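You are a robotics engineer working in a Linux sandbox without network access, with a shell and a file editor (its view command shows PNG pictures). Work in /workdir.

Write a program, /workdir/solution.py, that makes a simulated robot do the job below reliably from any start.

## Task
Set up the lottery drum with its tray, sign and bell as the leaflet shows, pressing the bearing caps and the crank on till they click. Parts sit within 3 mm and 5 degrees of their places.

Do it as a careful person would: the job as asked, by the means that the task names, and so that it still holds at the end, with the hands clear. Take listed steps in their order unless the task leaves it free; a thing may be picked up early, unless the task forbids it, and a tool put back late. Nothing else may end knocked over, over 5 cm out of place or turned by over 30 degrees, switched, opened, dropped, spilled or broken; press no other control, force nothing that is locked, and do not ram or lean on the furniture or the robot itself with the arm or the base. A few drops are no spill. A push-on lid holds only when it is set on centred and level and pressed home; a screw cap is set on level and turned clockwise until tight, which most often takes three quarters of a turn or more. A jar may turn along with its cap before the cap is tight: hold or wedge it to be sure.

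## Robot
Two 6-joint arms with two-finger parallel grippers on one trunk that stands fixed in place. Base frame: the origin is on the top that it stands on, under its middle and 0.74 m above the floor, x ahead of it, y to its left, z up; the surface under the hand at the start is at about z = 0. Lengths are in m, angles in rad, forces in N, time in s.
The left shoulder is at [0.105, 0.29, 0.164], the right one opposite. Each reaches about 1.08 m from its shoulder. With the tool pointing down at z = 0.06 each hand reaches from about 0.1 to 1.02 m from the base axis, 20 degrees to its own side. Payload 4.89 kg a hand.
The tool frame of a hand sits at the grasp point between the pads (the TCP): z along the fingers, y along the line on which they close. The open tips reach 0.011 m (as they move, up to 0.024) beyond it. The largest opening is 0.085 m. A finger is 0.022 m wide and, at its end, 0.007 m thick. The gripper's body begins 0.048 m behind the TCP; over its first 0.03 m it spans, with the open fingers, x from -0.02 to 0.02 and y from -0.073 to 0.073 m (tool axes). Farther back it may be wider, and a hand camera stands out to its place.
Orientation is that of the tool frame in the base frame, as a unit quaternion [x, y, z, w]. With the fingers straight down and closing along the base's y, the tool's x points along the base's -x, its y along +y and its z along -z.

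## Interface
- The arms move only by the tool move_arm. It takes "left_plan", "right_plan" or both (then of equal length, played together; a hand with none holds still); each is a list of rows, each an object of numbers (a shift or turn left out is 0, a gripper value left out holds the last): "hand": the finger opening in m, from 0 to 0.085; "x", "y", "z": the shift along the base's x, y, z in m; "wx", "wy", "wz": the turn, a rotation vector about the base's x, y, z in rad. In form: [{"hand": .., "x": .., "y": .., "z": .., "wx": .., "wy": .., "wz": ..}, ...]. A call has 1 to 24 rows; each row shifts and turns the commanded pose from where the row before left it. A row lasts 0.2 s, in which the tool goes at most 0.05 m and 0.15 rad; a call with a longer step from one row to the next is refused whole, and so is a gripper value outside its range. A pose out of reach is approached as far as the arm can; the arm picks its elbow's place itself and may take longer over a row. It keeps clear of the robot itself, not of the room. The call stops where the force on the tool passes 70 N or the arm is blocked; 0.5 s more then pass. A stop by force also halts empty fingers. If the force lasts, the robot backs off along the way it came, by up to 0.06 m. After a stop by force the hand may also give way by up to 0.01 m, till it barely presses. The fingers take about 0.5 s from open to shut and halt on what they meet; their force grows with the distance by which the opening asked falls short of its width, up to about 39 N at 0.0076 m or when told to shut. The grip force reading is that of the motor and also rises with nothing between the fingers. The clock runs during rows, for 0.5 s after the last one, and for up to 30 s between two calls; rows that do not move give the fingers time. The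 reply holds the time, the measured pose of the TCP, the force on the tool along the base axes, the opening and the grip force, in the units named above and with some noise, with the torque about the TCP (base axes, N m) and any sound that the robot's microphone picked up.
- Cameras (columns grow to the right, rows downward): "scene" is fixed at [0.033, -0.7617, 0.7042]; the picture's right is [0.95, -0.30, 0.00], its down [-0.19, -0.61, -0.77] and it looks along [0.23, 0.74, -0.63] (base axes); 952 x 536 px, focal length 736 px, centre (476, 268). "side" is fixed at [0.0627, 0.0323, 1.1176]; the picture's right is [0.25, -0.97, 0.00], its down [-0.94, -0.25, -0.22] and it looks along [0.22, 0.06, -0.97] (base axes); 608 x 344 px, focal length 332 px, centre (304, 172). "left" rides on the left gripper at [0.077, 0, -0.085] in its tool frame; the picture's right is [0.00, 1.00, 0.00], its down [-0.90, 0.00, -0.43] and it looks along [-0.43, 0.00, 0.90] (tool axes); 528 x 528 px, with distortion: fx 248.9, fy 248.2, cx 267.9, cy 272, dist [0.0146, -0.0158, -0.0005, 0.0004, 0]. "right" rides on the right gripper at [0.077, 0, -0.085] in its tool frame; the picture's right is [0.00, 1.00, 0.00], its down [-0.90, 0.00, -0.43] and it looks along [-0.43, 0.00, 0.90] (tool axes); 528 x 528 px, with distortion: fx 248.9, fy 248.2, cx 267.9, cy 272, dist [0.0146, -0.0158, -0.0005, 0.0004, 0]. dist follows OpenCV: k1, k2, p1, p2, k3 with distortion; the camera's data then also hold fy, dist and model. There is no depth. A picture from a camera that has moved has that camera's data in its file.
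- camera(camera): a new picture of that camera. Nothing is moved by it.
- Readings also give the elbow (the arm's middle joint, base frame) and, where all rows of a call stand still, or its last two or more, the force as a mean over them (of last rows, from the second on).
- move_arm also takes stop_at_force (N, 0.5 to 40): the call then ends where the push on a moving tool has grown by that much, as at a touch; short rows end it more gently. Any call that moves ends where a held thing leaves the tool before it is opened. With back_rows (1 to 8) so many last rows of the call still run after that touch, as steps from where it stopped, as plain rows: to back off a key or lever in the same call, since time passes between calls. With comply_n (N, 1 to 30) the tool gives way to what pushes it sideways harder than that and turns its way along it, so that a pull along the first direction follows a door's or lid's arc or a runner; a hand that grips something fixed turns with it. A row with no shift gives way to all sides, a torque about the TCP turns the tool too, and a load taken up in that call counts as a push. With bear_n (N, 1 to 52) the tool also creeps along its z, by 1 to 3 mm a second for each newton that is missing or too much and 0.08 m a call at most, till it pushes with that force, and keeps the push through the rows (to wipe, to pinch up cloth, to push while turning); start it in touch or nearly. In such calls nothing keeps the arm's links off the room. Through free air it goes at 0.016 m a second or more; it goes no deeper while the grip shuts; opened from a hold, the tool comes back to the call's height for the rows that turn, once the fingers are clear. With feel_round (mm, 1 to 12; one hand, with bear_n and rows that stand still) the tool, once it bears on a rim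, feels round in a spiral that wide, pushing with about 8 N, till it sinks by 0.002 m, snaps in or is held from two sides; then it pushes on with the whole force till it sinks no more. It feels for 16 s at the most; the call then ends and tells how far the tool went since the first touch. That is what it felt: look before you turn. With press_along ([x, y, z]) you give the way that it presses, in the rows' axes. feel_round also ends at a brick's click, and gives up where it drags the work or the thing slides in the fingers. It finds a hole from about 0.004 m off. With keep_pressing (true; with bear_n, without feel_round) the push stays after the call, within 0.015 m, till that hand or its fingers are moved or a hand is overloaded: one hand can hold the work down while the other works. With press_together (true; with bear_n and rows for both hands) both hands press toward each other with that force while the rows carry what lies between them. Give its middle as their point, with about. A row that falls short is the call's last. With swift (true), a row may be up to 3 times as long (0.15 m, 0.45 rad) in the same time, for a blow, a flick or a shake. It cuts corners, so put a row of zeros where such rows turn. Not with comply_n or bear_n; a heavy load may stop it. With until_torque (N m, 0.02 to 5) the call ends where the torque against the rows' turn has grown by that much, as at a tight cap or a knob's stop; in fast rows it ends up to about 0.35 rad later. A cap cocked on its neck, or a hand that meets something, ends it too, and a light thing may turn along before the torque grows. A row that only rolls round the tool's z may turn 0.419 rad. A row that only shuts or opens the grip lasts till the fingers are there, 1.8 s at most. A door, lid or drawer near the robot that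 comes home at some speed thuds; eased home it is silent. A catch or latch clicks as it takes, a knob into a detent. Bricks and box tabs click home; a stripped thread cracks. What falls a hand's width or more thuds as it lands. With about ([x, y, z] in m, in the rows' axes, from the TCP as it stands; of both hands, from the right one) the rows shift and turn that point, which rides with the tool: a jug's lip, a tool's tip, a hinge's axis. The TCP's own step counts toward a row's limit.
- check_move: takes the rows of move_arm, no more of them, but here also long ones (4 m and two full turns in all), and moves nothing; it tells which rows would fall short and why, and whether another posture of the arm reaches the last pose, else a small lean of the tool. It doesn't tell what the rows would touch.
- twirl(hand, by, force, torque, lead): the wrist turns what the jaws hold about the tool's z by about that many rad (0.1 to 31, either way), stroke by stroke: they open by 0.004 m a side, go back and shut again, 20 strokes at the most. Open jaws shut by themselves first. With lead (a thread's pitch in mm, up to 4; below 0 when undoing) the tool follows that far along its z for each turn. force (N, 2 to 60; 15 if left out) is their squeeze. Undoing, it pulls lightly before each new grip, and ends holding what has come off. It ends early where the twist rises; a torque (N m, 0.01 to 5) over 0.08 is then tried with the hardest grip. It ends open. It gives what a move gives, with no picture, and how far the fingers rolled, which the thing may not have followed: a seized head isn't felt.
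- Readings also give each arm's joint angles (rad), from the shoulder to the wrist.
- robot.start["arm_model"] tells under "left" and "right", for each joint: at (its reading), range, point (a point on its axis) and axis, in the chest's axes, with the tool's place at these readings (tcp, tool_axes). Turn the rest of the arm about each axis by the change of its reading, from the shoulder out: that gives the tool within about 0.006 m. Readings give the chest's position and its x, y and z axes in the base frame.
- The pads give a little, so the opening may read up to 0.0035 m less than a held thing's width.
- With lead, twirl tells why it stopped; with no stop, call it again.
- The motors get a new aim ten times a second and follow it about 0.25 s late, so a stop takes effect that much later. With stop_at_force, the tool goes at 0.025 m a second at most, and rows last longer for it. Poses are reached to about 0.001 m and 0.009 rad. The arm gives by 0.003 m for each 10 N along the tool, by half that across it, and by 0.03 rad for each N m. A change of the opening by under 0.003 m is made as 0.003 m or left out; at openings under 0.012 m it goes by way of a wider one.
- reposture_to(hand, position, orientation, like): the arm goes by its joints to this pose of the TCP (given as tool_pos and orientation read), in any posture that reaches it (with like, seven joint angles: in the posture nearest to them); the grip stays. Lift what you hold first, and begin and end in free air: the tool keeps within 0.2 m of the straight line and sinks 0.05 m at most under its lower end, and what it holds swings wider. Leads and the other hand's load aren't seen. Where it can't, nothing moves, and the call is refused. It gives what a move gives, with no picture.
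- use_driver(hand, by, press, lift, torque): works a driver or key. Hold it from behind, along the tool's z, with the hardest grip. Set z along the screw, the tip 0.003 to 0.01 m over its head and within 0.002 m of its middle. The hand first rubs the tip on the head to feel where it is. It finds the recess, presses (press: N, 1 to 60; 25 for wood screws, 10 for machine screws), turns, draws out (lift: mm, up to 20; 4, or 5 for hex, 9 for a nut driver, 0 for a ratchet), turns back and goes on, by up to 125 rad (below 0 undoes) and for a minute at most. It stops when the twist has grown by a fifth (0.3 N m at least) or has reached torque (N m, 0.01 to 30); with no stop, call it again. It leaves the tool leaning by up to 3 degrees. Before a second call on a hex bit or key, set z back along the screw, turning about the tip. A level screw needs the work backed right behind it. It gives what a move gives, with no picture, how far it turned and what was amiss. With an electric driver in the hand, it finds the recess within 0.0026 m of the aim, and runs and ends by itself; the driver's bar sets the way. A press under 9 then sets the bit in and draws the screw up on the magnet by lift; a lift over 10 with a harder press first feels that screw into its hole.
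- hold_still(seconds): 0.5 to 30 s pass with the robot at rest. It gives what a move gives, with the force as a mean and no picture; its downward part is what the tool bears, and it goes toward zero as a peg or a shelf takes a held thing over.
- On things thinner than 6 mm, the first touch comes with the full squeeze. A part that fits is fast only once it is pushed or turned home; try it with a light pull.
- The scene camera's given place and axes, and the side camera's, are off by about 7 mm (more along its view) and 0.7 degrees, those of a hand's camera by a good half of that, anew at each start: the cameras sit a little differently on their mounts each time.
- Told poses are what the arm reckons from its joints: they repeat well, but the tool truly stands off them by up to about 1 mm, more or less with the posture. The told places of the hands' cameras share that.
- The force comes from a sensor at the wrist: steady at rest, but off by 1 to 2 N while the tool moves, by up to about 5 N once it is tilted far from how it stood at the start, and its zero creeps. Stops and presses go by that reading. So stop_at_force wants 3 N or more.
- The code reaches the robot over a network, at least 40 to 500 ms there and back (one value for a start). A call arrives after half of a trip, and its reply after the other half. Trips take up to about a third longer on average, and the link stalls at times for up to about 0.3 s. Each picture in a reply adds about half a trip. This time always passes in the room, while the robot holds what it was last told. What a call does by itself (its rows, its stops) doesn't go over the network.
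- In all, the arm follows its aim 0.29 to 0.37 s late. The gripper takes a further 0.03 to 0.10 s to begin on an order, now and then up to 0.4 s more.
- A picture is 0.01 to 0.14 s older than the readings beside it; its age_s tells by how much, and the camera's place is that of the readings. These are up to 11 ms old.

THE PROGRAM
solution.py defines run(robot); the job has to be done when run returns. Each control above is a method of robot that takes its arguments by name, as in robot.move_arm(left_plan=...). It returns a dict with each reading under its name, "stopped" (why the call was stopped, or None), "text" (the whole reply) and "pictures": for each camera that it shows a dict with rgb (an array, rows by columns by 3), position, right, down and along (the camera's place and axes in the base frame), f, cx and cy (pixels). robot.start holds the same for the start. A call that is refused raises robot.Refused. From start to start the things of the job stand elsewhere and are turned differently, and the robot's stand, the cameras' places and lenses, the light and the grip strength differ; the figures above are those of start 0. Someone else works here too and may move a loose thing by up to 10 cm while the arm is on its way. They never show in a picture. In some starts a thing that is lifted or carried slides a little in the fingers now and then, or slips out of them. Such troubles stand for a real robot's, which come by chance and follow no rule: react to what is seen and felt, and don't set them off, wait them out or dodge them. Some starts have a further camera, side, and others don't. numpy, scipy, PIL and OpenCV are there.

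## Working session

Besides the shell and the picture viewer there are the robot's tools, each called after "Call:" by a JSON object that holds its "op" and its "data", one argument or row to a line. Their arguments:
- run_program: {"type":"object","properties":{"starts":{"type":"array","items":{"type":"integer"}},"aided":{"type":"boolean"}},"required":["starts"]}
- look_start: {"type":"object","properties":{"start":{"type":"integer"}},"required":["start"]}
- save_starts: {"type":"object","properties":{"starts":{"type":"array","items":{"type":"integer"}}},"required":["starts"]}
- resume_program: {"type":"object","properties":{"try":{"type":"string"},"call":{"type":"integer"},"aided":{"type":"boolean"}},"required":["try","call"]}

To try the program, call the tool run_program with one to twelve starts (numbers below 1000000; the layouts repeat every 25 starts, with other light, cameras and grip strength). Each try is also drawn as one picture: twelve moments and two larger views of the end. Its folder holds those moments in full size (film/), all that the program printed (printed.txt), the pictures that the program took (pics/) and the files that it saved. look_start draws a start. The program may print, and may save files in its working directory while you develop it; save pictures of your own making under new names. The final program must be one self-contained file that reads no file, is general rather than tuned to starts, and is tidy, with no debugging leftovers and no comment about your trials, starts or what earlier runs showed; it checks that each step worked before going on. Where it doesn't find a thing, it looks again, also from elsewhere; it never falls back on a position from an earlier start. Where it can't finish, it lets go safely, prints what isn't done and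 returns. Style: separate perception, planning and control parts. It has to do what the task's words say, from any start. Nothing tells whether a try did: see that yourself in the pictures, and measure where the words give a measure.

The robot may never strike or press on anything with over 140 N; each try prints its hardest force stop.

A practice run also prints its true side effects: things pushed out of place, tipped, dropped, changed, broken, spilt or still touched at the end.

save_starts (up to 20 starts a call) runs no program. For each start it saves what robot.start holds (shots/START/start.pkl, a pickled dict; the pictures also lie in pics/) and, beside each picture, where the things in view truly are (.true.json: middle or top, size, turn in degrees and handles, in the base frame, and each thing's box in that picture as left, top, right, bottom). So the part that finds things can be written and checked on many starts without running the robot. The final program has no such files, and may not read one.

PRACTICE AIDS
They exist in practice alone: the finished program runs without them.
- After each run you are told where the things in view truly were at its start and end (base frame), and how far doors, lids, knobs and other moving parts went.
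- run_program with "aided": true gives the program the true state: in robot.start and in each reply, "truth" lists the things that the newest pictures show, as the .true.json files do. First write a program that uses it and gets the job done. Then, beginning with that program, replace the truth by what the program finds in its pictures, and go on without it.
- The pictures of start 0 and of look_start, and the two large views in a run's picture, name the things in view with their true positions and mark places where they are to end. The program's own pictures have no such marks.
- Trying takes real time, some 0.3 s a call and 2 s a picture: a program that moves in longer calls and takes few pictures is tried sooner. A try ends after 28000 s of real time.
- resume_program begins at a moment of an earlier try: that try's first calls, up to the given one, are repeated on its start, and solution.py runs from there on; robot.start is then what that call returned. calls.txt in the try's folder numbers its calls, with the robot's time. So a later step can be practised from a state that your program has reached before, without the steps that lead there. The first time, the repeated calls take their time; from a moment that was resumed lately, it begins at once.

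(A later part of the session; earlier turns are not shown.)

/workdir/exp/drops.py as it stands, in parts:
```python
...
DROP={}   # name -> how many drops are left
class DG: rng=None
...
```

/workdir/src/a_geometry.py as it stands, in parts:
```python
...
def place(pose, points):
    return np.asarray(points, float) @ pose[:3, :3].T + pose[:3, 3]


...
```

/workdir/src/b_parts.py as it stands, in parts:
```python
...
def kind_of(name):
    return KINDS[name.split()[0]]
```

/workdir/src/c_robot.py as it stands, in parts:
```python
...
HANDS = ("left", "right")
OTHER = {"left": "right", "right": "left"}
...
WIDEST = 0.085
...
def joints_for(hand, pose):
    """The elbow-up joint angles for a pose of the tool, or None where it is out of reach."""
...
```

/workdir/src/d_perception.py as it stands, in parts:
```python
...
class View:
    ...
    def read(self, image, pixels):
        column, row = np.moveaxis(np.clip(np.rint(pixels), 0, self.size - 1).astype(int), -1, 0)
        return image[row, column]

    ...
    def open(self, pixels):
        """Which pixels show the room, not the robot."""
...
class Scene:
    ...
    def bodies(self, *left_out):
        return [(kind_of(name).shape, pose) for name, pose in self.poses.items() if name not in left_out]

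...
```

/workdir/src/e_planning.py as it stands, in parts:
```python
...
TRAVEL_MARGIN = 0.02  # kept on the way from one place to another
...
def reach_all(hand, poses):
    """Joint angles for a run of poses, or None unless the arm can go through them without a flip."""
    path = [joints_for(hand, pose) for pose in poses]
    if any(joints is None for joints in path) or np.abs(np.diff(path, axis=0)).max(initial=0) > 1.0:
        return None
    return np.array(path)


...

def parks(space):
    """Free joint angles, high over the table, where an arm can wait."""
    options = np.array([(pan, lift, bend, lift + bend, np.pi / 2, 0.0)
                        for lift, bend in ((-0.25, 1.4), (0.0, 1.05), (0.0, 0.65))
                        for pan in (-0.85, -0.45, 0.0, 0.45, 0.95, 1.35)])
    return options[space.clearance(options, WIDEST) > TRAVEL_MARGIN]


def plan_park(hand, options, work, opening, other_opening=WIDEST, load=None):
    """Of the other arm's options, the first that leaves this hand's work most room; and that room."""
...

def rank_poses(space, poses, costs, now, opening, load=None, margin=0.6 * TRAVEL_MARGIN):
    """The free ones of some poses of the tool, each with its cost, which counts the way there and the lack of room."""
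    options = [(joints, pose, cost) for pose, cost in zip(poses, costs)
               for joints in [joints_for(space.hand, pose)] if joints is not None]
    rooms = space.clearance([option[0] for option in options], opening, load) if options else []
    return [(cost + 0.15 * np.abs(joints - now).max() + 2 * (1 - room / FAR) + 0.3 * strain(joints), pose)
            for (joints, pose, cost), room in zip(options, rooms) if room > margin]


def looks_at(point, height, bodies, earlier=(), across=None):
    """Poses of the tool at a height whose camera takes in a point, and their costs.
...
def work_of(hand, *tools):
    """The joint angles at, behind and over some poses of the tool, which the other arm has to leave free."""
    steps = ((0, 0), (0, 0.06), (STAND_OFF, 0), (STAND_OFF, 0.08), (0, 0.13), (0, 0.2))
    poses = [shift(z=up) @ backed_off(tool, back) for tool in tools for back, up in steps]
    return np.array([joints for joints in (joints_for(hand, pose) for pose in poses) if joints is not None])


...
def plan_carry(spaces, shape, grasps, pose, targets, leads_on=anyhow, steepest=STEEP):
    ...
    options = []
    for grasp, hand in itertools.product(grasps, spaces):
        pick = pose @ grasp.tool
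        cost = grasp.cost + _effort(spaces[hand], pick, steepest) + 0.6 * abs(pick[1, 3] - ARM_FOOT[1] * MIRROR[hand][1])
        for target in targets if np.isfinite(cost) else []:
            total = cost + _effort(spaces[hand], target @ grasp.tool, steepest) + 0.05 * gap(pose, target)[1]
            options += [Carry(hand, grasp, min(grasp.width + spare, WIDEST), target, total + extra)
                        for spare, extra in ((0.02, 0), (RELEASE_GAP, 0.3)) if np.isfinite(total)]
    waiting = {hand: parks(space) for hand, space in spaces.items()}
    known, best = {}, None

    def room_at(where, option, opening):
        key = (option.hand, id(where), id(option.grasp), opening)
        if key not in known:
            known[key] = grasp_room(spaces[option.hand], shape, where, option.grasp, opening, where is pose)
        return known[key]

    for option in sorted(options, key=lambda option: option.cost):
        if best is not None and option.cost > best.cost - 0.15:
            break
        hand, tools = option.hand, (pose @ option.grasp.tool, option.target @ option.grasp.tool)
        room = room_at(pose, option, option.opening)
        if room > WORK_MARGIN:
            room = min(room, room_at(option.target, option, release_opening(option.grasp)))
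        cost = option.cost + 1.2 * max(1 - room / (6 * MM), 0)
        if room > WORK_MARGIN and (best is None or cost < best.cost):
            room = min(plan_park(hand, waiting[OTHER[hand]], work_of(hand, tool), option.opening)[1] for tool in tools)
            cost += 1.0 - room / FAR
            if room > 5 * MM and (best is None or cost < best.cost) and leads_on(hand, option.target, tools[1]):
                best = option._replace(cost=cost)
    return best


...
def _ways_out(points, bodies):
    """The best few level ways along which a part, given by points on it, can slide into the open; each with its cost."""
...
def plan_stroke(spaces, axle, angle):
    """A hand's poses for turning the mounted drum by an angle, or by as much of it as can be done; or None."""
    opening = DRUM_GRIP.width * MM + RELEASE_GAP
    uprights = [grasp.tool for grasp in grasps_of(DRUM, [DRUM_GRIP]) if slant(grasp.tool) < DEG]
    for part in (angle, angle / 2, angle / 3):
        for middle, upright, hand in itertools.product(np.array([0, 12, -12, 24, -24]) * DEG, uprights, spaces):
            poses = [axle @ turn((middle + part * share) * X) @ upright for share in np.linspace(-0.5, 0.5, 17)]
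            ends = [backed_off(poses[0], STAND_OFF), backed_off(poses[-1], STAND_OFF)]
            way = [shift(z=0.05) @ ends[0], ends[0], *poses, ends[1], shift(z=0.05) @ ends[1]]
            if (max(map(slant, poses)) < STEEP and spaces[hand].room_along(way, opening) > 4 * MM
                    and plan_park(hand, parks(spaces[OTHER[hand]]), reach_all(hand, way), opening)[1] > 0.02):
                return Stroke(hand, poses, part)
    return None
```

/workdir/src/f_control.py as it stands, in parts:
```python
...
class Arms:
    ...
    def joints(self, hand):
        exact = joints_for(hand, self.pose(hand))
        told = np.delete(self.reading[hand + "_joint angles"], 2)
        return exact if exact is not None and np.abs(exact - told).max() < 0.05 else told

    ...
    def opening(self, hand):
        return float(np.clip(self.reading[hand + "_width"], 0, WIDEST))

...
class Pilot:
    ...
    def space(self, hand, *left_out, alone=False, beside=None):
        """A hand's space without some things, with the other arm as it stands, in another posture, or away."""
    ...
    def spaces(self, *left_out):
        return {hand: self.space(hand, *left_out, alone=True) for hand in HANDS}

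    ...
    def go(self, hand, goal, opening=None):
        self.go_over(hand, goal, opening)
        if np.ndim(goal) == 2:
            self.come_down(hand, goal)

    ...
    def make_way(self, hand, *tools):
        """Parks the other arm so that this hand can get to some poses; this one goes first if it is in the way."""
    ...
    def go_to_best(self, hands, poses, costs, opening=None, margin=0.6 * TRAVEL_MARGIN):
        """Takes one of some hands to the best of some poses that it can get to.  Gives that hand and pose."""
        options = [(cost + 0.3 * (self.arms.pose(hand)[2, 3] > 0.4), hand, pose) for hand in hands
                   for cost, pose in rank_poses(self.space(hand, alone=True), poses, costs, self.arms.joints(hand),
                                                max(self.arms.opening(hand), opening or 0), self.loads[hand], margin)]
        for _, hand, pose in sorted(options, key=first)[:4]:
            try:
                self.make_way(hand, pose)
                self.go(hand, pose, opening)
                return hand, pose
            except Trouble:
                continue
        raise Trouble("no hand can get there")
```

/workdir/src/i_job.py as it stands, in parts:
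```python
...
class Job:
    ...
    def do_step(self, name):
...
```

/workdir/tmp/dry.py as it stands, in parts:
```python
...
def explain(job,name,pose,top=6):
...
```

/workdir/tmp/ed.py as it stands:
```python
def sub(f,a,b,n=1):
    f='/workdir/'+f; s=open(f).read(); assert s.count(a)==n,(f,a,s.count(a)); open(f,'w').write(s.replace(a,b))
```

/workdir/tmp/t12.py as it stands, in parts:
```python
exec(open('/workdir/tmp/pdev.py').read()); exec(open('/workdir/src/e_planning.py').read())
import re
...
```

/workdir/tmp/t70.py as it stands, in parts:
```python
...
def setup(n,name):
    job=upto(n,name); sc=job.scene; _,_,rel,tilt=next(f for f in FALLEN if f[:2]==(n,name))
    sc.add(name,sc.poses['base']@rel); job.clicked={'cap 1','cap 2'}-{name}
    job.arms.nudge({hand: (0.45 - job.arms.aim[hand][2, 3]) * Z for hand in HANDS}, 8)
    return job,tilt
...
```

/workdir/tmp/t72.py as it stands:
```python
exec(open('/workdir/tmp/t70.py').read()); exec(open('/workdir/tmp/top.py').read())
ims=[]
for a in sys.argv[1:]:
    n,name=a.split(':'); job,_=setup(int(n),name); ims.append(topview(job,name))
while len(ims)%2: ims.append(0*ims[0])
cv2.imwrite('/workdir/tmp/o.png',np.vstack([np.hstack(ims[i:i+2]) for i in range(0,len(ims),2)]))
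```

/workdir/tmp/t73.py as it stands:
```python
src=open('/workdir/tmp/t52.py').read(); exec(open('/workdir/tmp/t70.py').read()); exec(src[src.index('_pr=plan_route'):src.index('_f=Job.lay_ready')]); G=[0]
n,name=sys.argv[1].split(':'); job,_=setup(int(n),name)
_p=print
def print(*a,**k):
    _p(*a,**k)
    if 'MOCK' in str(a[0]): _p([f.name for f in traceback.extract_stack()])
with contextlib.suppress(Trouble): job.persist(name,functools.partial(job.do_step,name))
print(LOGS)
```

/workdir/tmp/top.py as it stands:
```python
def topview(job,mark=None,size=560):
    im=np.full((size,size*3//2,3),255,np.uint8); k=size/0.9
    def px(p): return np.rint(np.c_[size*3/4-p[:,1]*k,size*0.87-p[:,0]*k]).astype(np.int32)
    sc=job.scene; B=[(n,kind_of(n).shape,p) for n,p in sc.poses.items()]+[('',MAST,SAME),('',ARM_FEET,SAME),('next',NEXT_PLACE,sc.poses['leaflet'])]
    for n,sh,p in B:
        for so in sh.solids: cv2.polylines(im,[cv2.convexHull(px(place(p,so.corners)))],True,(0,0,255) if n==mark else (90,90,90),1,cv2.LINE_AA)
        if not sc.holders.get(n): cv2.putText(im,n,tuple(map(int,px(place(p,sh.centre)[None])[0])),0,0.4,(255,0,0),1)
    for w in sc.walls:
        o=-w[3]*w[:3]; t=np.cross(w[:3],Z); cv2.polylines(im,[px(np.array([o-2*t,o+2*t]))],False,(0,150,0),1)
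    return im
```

```bash
cd /workdir && python tmp/t72.py "3:sign" "3:cap 2" "5:bell" "1:crank"; (timeout 250 python tmp/t73.py "3:sign" > tmp/a.txt 2>&1 &) ; cat > tmp/t79.py <<'E'
exec(open('/workdir/tmp/t70.py').read())
for a in sys.argv[1:]:
    n,name=a.split(':'); job,_=setup(int(n),name); print(a); explain(job,name,job.scene.poses[name],3)
    sh=kind_of(name).shape; print(_ways_out(place(job.scene.poses[name],sh.probes),job.bodies(name)))
E
python tmp/t79.py "3:cap 2" "5:bell" | cut -c1-400; sleep 8; head -20 tmp/a.txt
```

```text
3:cap 2
  left 228 reachable, 0 free; pans [-3.14  3.14]
     room -5 w37 slant 60 z [-0.7 -0.5 -0.5] x [-0.4 -0.3  0.9] {'plane0': 22, 'base1': 0, 'post2': -5, 'post3': 25, 'drum6': -19, 'tray8': 1, 'cap10': -1} {'plane0': 23, 'leaflet0': 15, 'base1': 1, 'post2': -5, 'post3': 26, 'drum6': 2, 'tray8': -1} other 40
     room -5 w37 slant 60 z [-0.7 -0.5 -0.5] x [-0.4 -0.3  0.9] {'plane0': 24, 'base1': 2, 'post2': -5, 'post3': 24, 'drum6': -18, 'tray8': 3, 'cap10': 0} {'plane0': 25, 'leaflet0': 17, 'base1': 3, 'post2': -5, 'post3': 25, 'drum6': 1, 'tray8': 0} other 40
     room -5 w37 slant 60 z [-0.7 -0.5 -0.5] x [-0.4 -0.3  0.9] {'plane0': 20, 'base1': -2, 'post2': -6, 'post3': 24, 'drum6': -18, 'tray8': -1, 'cap10': 0} {'plane0': 21, 'leaflet0': 15, 'base1': -1, 'post2': -5, 'post3': 24, 'drum6': 1, 'tray8': -1} other 40
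  right 155 reachable, 0 free; pans [-0.8   3.14]
     room -5 w37 slant 60 z [-0.7 -0.5 -0.5] x [-0.4 -0.3  0.9] {'plane0': 22, 'base1': 0, 'post2': -5, 'post3': 25, 'drum6': -19, 'tray8': 1, 'cap10': -1} {'plane0': 23, 'leaflet0': 15, 'base1': 1, 'post2': -5, 'post3': 26, 'drum6': 2, 'tray8': -1} other 40
     room -5 w37 slant 60 z [-0.7 -0.5 -0.5] x [-0.4 -0.3  0.9] {'plane0': 24, 'base1': 2, 'post2': -5, 'post3': 24, 'drum6': -18, 'tray8': 3, 'cap10': 0} {'plane0': 25, 'leaflet0': 17, 'base1': 3, 'post2': -5, 'post3': 25, 'drum6': 1, 'tray8': 0} other 40
     room -5 w37 slant 60 z [-0.7 -0.5 -0.5] x [-0.4 -0.3  0.9] {'plane0': 20, 'base1': -2, 'post2': -6, 'post3': 24, 'drum6': -18, 'tray8': -1, 'cap10': 0} {'plane0': 21, 'leaflet0': 15, 'base1': -1, 'post2': -5, 'post3': 24, 'drum6': 1, 'tray8': -1} other 40
[(np.float64(-0.22383732855633587), array([0.06, 0.03, 0.  ])), (np.float64(-0.18818917733425922), array([-0.  , -0.23,  0.  ])), (np.float64(0.2014722032731926), array([0.03, 0.02, 0.  ])), (np.float64(0.20637818300696475), array([-0.1 ,  0.05,  0.  ])), (np.float64(0.4360985307078682), array([-0.05, -0.2 ,  0.  ])), (np.float64(0.5024143358684806), array([0.02, 0.02, 0.  ])), (np.float64(0.99132
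5:bell
  left 592 reachable, 0 free; pans [-3.14  3.14]
     room -4 w13 slant 58 z [-0.8  0.3 -0.5] x [-0.3 -0.9 -0.1] {'plane0': 1, 'next11': 18, 'mast13': -10} {'plane0': -4, 'next11': 18, 'mast13': 2} other 40
     room -4 w13 slant 58 z [-0.8  0.3 -0.5] x [0.3 0.9 0.1] {'plane0': 1, 'next11': 19, 'mast13': -10} {'plane0': -4, 'next11': 19, 'mast13': 2} other 40
     room -5 w16 slant 40 z [-0.2  0.6 -0.8] x [0.6 0.7 0.4] {'plane0': -2, 'next11': 18, 'mast13': -10} {'plane0': -4, 'next11': 17, 'mast13': -5} other 40
  right 624 reachable, 0 free; pans [-3.14  3.14]
     room -4 w13 slant 58 z [-0.8  0.3 -0.5] x [-0.3 -0.9 -0.1] {'plane0': 1, 'next11': 18, 'mast13': -10} {'plane0': -4, 'next11': 18, 'mast13': 2} other 40
     room -4 w13 slant 58 z [-0.8  0.3 -0.5] x [0.3 0.9 0.1] {'plane0': 1, 'next11': 19, 'mast13': -10} {'plane0': -4, 'next11': 19, 'mast13': 2} other 40
     room -5 w13 slant 61 z [-0.7  0.5 -0.5] x [-0.5 -0.8 -0.2] {'plane0': -1, 'next11': 9, 'mast13': -10} {'plane0': -5, 'next11': 0, 'mast13': 3} other 40
[(np.float64(-1.6583972004257774), array([0.23, 0.  , 0.  ])), (np.float64(-1.5322711943846927), array([0.14, 0.04, 0.  ])), (np.float64(-1.4796071556687622), array([ 0.11, -0.03,  0.  ])), (np.float64(-1.4347952631380265), array([0.11, 0.06, 0.  ])), (np.float64(-1.2837903933456287), array([0.1, 0.1, 0. ])), (np.float64(-1.049843977155453), array([0.08, 0.14, 0.  ])), (np.float64(-0.8632864040561
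NO ROUTE right ['sign:r/6/30-30°/2.4'] pans [-0.81  3.14] w 0.085 load None ['look_at', 'go_to_best', 'go', 'go_over', 'route']
    [ 0.45 -0.25  1.4   1.15  1.57  0.  ] [ 0.32 -0.15  0.49] {} rise to 0.49 {}
    [ 1.29  0.25  1.46  1.71  1.57 -1.32] [0.09 0.19 0.28] {'otherarm': -7} rise to 0.45 {'otherarm': 7}
    other [ 0.   -0.25  1.4   1.15  1.57  0.  ] [0.41 0.29 0.49]
NO ROUTE right ['sign:r/6/30-30°/2.4'] pans [-0.81  3.14] w 0.085 load None ['look_at', 'go_to_best', 'go', 'go_over', 'route']
    [ 0.45 -0.25  1.4   1.15  1.57  0.  ] [ 0.32 -0.15  0.49] {} rise to 0.49 {}
    [ 1.29  0.25  1.46  1.71  1.57 -1.85] [0.09 0.19 0.28] {'otherarm': -23} rise to 0.45 {'otherarm': 7}
    other [ 0.   -0.25  1.4   1.15  1.57  0.  ] [0.41 0.29 0.49]
NO ROUTE right ['sign:r/6/30-30°/2.4'] pans [-0.81  3.14] w 0.085 load None ['look_at', 'go_to_best', 'go', 'go_over', 'route']
    [ 0.45 -0.25  1.4   1.15  1.57  0.  ] [ 0.32 -0.15  0.49] {} rise to 0.49 {}
    [ 1.41  0.25  1.46  1.71  1.57 -1.73] [0.02 0.19 0.28] {'otherarm': -57} rise to 0.45 {'otherarm': -46}
    other [ 0.   -0.25  1.4   1.15  1.57  0.  ] [0.41 0.29 0.49]
NO ROUTE right ['sign:r/6/30-30°/2.4'] pans [-0.81  3.14] w 0.085 load None ['look_at', 'go_to_best', 'go', 'go_over', 'route']
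    [ 0.45 -0.25  1.4   1.15  1.57  0.  ] [ 0.32 -0.15  0.49] {} rise to 0.49 {}
    [ 1.4   0.33  1.35  1.68  1.57 -1.21] [0.03 0.22 0.28] {'otherarm': -61} rise to 0.29 {'otherarm': -58}
    other [ 0.   -0.25  1.4   1.15  1.57  0.  ] [0.41 0.29 0.49]
sign: no hand can get there.
NO ROUTE right ['sign:r/6/30-30°/2.4'] pans [-0.81  3.14] w 0.085 load None ['look_at', 'go_to_best', 'go', 'go_over', 'route']
    [ 0.45 -0.25  1.4   1.15  1.57  0.  ] [ 0.32 -0.15  0.49] {} rise to 0.49 {}
    [1.22 0.34 1.33 1.68 1.57 0.69] [0.15 0.22 0.28] {'otherarm': -1} rise to 0.46 {}
```

View /workdir/tmp/o.png

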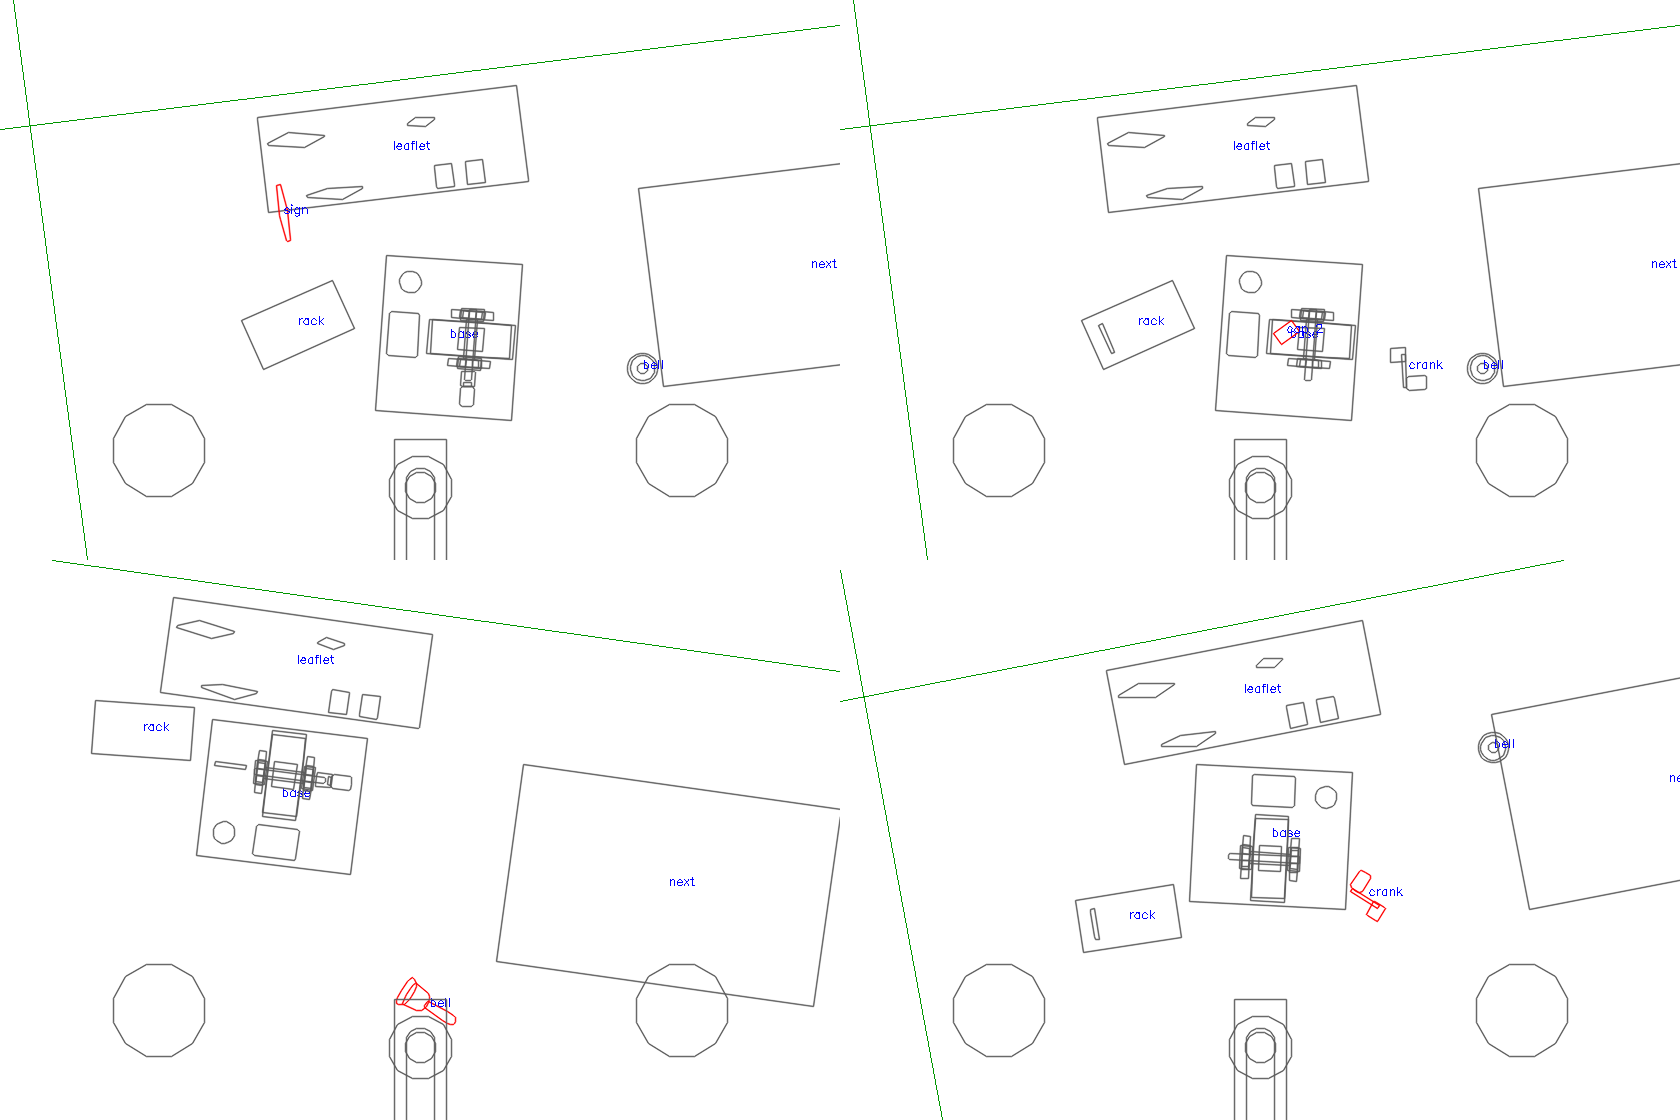

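```bash
cd /workdir && python - <<'E'
exec(open('tmp/ed.py').read())
e='src/e_planning.py'
sub(e,'''def parks(space):
''','''@functools.lru_cache(maxsize=4)
def parks(space):
''')
sub(e,'''def rank_poses(''','''def room_left(spaces, hand, work, opening):
    """How much room the other arm can leave a hand in some postures."""
    return plan_park(hand, parks(spaces[OTHER[hand]]), work, opening)[1]


def rank_poses(''')
sub(e,'''    waiting = {hand: parks(space) for hand, space in spaces.items()}
''','')
sub(e,'plan_park(hand, waiting[OTHER[hand]], work_of(hand, tool), option.opening)[1]','room_left(spaces, hand, work_of(hand, tool), option.opening)')
sub(e,'plan_park(hand, parks(spaces[OTHER[hand]]), reach_all(hand, way), opening)[1] > 0.02','room_left(spaces, hand, reach_all(hand, way), opening) > TRAVEL_MARGIN')
sub('src/f_control.py','''        options = [(cost + 0.3 * (self.arms.pose(hand)[2, 3] > 0.4), hand, pose) for hand in hands
                   for cost, pose in rank_poses(self.space(hand, alone=True), poses, costs, self.arms.joints(hand),
                                                max(self.arms.opening(hand), opening or 0), self.loads[hand], margin)]
        for _, hand, pose in sorted(options, key=first)[:4]:
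            try:
                self.make_way(hand, pose)
                self.go(hand, pose, opening)
                return hand, pose
            except Trouble:
                continue
''','''        spaces, widths = self.spaces(), {hand: max(self.arms.opening(hand), opening or 0) for hand in hands}
        options = [(cost + 0.3 * (self.arms.pose(hand)[2, 3] > 0.4), hand, pose) for hand in hands for cost, pose in
                   rank_poses(spaces[hand], poses, costs, self.arms.joints(hand), widths[hand], self.loads[hand], margin)]
        free = ((hand, pose) for _, hand, pose in sorted(options, key=first)
                if room_left(spaces, hand, joints_for(hand, pose), widths[hand]) > margin)
        for hand, pose in itertools.islice(free, 4):
            with contextlib.suppress(Trouble):
                self.make_way(hand, pose)
                self.go(hand, pose, opening)
                return hand, pose
''')
E
cat > exp/d1.py <<'E'
_run2=run
def run(robot):
    seed=int(abs(robot.start['left_tool_pos'][0]*1e4+robot.start['pictures']['left']['f']*1e3)); DG.rng=np.random.default_rng(seed)
    for name in ['sign',DG.rng.choice(['post 1','post 2','bell']),DG.rng.choice(['drum','cap 1','cap 2'])]: DROP[str(name)]=1
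    print('drops',*DROP)
    _run2(robot)
E
tmp/par.sh tmp/t70.py 3:sign 5:tray | cut -c1-230; tmp/par.sh tmp/t52.py 4 10 | cut -c1-300; python build.py src/*.py exp/trace.py exp/drops.py exp/d1.py
```

```text
3 sign   tilt 150 [0.44 0.22 0.06] FAIL 15s r/6/30-30°/2.4 sign: no hand can get there. sign: no hand can get there. 
5 tray   tilt  90 [0.45 0.81 0.02] OK   14s drag[ -5 -20] l/70/60-30°/3.3 r/50/0-0°/1.1 tray: there is no free way for the left hand. 
== 4
4 OK sim 613 cpu 52 post 1:r/12/0-0°/0.7 post 2:l/12/0-0°/0.1 tray:l/70/15-15°/2.4 drum:r/54/0-0°/0.1 cap 1:r/37/15-15°/1.7 cap 2:l/37/15-15°/1.6 roll -110 crank:l/22/0-20°/1.0 roll -0 sign:r/6/0-0°/0.5 bell:l/16/0-0°/0.6 roll -0
== 10
10 OK sim 583 cpu 31 post 1:l/12/0-0°/0.5 post 2:l/12/0-0°/0.1 tray:r/50/0-0°/1.2 drum:r/54/0-0°/0.1 cap 1:r/37/15-15°/1.7 cap 2:r/37/15-15°/1.8 roll -90 np crank:l/22/0-0°/0.8 roll -0 sign:r/6/0-0°/0.5 bell:l/16/0-0°/0.4 roll -0
```

```bash
cd /workdir && cat > tmp/t79.py <<'E'
exec(open('/workdir/tmp/t70.py').read())
job,_=setup(3,'sign')
with contextlib.suppress(Trouble): job.do_step('sign')
P=job.scene.poses['sign']; print(P[:3,3],[ (job.arms.joints(h),job.arms.pose(h)[:3,3]) for h in HANDS])
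poses,costs=looks_at(P[:3,3]*(1,1,0)+0.02*Z,0.28,[]); sp=job.pilot.spaces()
for h in HANDS:
    print(h,sum(joints_for(h,p) is not None for p in poses),sp[h].pans)
    for c,p in sorted(rank_poses(sp[h],poses,costs,job.arms.joints(h),WIDEST),key=first)[:8]: print('  %.2f'%c,p[:3,3],plan_park(h,parks(sp[OTHER[h]]),joints_for(h,p),WIDEST),plan_park(h,parks(sp[OTHER[h]]),work_of(h,p),WIDEST))
E
python tmp/t79.py; python tmp/t73.py 3:sign | head -20
```

```text
[0.06 0.19 0.03] [(array([ 0.  , -0.25,  1.4 ,  1.15,  1.57,  0.  ]), array([0.41, 0.29, 0.49])), (array([ 0.45, -0.25,  1.4 ,  1.15,  1.57,  0.  ]), array([ 0.32, -0.15,  0.49]))]
left 123 (np.float64(-3.141592653589793), np.float64(3.141592653589793))
  0.39 [0.2  0.27 0.28] (array([-0.45, -0.25,  1.4 ,  1.15,  1.57,  0.  ]), np.float64(0.04)) (array([-0.45, -0.25,  1.4 ,  1.15,  1.57,  0.  ]), np.float64(0.04))
  0.52 [0.16 0.25 0.28] (array([-0.45, -0.25,  1.4 ,  1.15,  1.57,  0.  ]), np.float64(0.04)) (array([-0.45, -0.25,  1.4 ,  1.15,  1.57,  0.  ]), np.float64(0.04))
  0.61 [0.37 0.19 0.28] (array([-0.45, -0.25,  1.4 ,  1.15,  1.57,  0.  ]), np.float64(0.04)) (array([-0.45, -0.25,  1.4 ,  1.15,  1.57,  0.  ]), np.float64(0.04))
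  0.62 [0.27 0.19 0.28] (array([-0.45, -0.25,  1.4 ,  1.15,  1.57,  0.  ]), np.float64(0.04)) (array([-0.45, -0.25,  1.4 ,  1.15,  1.57,  0.  ]), np.float64(0.04))
  0.65 [0.16 0.25 0.28] (array([-0.45, -0.25,  1.4 ,  1.15,  1.57,  0.  ]), np.float64(0.04)) (array([-0.45, -0.25,  1.4 ,  1.15,  1.57,  0.  ]), np.float64(0.04))
  0.65 [0.32 0.03 0.28] (array([-0.45, -0.25,  1.4 ,  1.15,  1.57,  0.  ]), np.float64(0.04)) (array([-0.45, -0.25,  1.4 ,  1.15,  1.57,  0.  ]), np.float64(0.04))
  0.66 [0.25 0.29 0.28] (array([-0.45, -0.25,  1.4 ,  1.15,  1.57,  0.  ]), np.float64(0.04)) (array([-0.45, -0.25,  1.4 ,  1.15,  1.57,  0.  ]), np.float64(0.04))
  0.66 [0.25 0.08 0.28] (array([-0.45, -0.25,  1.4 ,  1.15,  1.57,  0.  ]), np.float64(0.04)) (array([-0.45, -0.25,  1.4 ,  1.15,  1.57,  0.  ]), np.float64(0.04))
right 133 (np.float64(-0.81), np.float64(3.141592653589793))
  0.12 [0.12 0.22 0.28] (array([0.95, 0.  , 0.65, 0.65, 1.57, 0.  ]), np.float64(0.04)) (array([ 0.  , -0.25,  1.4 ,  1.15,  1.57,  0.  ]), np.float64(-0.036712236087718196))
  0.13 [0.09 0.25 0.28] (array([1.35, 0.  , 0.65, 0.65, 1.57, 0.  ]), np.float64(0.022672248166872383)) (array([1.35, 0.  , 0.65, 0.65, 1.57, 0.  ]), np.float64(-0.060848765492975625))
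  0.14 [0.06 0.19 0.28] (array([1.35, 0.  , 0.65, 0.65, 1.57, 0.  ]), np.float64(0.04)) (array([ 0.  , -0.25,  1.4 ,  1.15,  1.57,  0.  ]), np.float64(-0.05205325639844341))
  0.14 [0.06 0.19 0.28] (array([1.35, 0.  , 0.65, 0.65, 1.57, 0.  ]), np.float64(0.04)) (array([ 0.  , -0.25,  1.4 ,  1.15,  1.57,  0.  ]), np.float64(-0.04340697303458123))
  0.14 [0.06 0.19 0.28] (array([1.35, 0.  , 0.65, 0.65, 1.57, 0.  ]), np.float64(0.04)) (array([ 0.  , -0.25,  1.4 ,  1.15,  1.57,  0.  ]), np.float64(-0.026613077474581567))
  0.14 [0.06 0.19 0.28] (array([1.35, 0.  , 0.65, 0.65, 1.57, 0.  ]), np.float64(0.04)) (array([ 0.  , -0.25,  1.4 ,  1.15,  1.57,  0.  ]), np.float64(-0.02578033145930711))
  0.14 [0.06 0.26 0.28] (array([1.35, 0.  , 0.65, 0.65, 1.57, 0.  ]), np.float64(0.010045596974262105)) (array([0.95, 0.  , 0.65, 0.65, 1.57, 0.  ]), np.float64(-0.06000734950794749))
  0.15 [0.02 0.25 0.28] (array([1.35, 0.  , 0.65, 0.65, 1.57, 0.  ]), np.float64(0.008451856288488296)) (array([1.35, 0.  , 0.65, 0.65, 1.57, 0.  ]), np.float64(-0.03877593420906035))
NO ROUTE right ['sign:r/6/30-30°/2.4'] pans [-0.81  3.14] w 0.085 load None ['look_at', 'go_to_best', 'go', 'go_over', 'route']
    [ 0.45 -0.25  1.4   1.15  1.57  0.  ] [ 0.32 -0.15  0.49] {} rise to 0.49 {}
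    [ 1.29  0.25  1.46  1.71  1.57 -1.32] [0.09 0.19 0.28] {'otherarm': -7} rise to 0.45 {'otherarm': 7}
    other [ 0.   -0.25  1.4   1.15  1.57  0.  ] [0.41 0.29 0.49]
NO ROUTE right ['sign:r/6/30-30°/2.4'] pans [-0.81  3.14] w 0.085 load None ['look_at', 'go_to_best', 'go', 'go_over', 'route']
    [ 0.45 -0.25  1.4   1.15  1.57  0.  ] [ 0.32 -0.15  0.49] {} rise to 0.49 {}
    [ 1.29  0.25  1.46  1.71  1.57 -1.85] [0.09 0.19 0.28] {'otherarm': -23} rise to 0.45 {'otherarm': 7}
    other [ 0.   -0.25  1.4   1.15  1.57  0.  ] [0.41 0.29 0.49]
NO ROUTE right ['sign:r/6/30-30°/2.4'] pans [-0.81  3.14] w 0.085 load None ['look_at', 'go_to_best', 'go', 'go_over', 'route']
    [ 0.45 -0.25  1.4   1.15  1.57  0.  ] [ 0.32 -0.15  0.49] {} rise to 0.49 {}
    [ 1.41  0.25  1.46  1.71  1.57 -1.73] [0.02 0.19 0.28] {'otherarm': -57} rise to 0.45 {'otherarm': -46}
    other [ 0.   -0.25  1.4   1.15  1.57  0.  ] [0.41 0.29 0.49]
NO ROUTE right ['sign:r/6/30-30°/2.4'] pans [-0.81  3.14] w 0.085 load None ['look_at', 'go_to_best', 'go', 'go_over', 'route']
    [ 0.45 -0.25  1.4   1.15  1.57  0.  ] [ 0.32 -0.15  0.49] {} rise to 0.49 {}
    [ 1.4   0.33  1.35  1.68  1.57 -1.21] [0.03 0.22 0.28] {'otherarm': -61} rise to 0.29 {'otherarm': -58}
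    other [ 0.   -0.25  1.4   1.15  1.57  0.  ] [0.41 0.29 0.49]
sign: no hand can get there.
NO ROUTE right ['sign:r/6/30-30°/2.4'] pans [-0.81  3.14] w 0.085 load None ['look_at', 'go_to_best', 'go', 'go_over', 'route']
    [ 0.45 -0.25  1.4   1.15  1.57  0.  ] [ 0.32 -0.15  0.49] {} rise to 0.49 {}
    [1.22 0.34 1.33 1.68 1.57 0.69] [0.15 0.22 0.28] {'otherarm': -1} rise to 0.46 {}
```

```bash
cd /workdir && ls && wc -l src/*.py && grep -n "room_left\|work_of" src/*.py
```

```text
build.py
exp
pics
runs
shots
solution.py
src
src_bak1
src_bak2
src_bak3
src_bak4
src_bak5
src_bak6
src_bak7
src_bak8
start0
tmp
   230 src/a_geometry.py
   159 src/b_parts.py
   105 src/c_robot.py
   586 src/d_perception.py
   497 src/e_planning.py
   300 src/f_control.py
   240 src/g_lookout.py
   247 src/h_fitter.py
   198 src/i_job.py
  2562 total
src/e_planning.py:199:def room_left(spaces, hand, work, opening):
src/e_planning.py:287:def work_of(hand, *tools):
src/e_planning.py:340:            room = min(room_left(spaces, hand, work_of(hand, tool), option.opening) for tool in tools)
src/e_planning.py:495:                    and room_left(spaces, hand, reach_all(hand, way), opening) > TRAVEL_MARGIN):
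src/f_control.py:273:        work = sorted(work_of(hand, *tools), key=lambda joints: space.clearance(joints, 0.0, self.loads[hand])[0])
src/f_control.py:294:                if room_left(spaces, hand, joints_for(hand, pose), widths[hand]) > margin)
```

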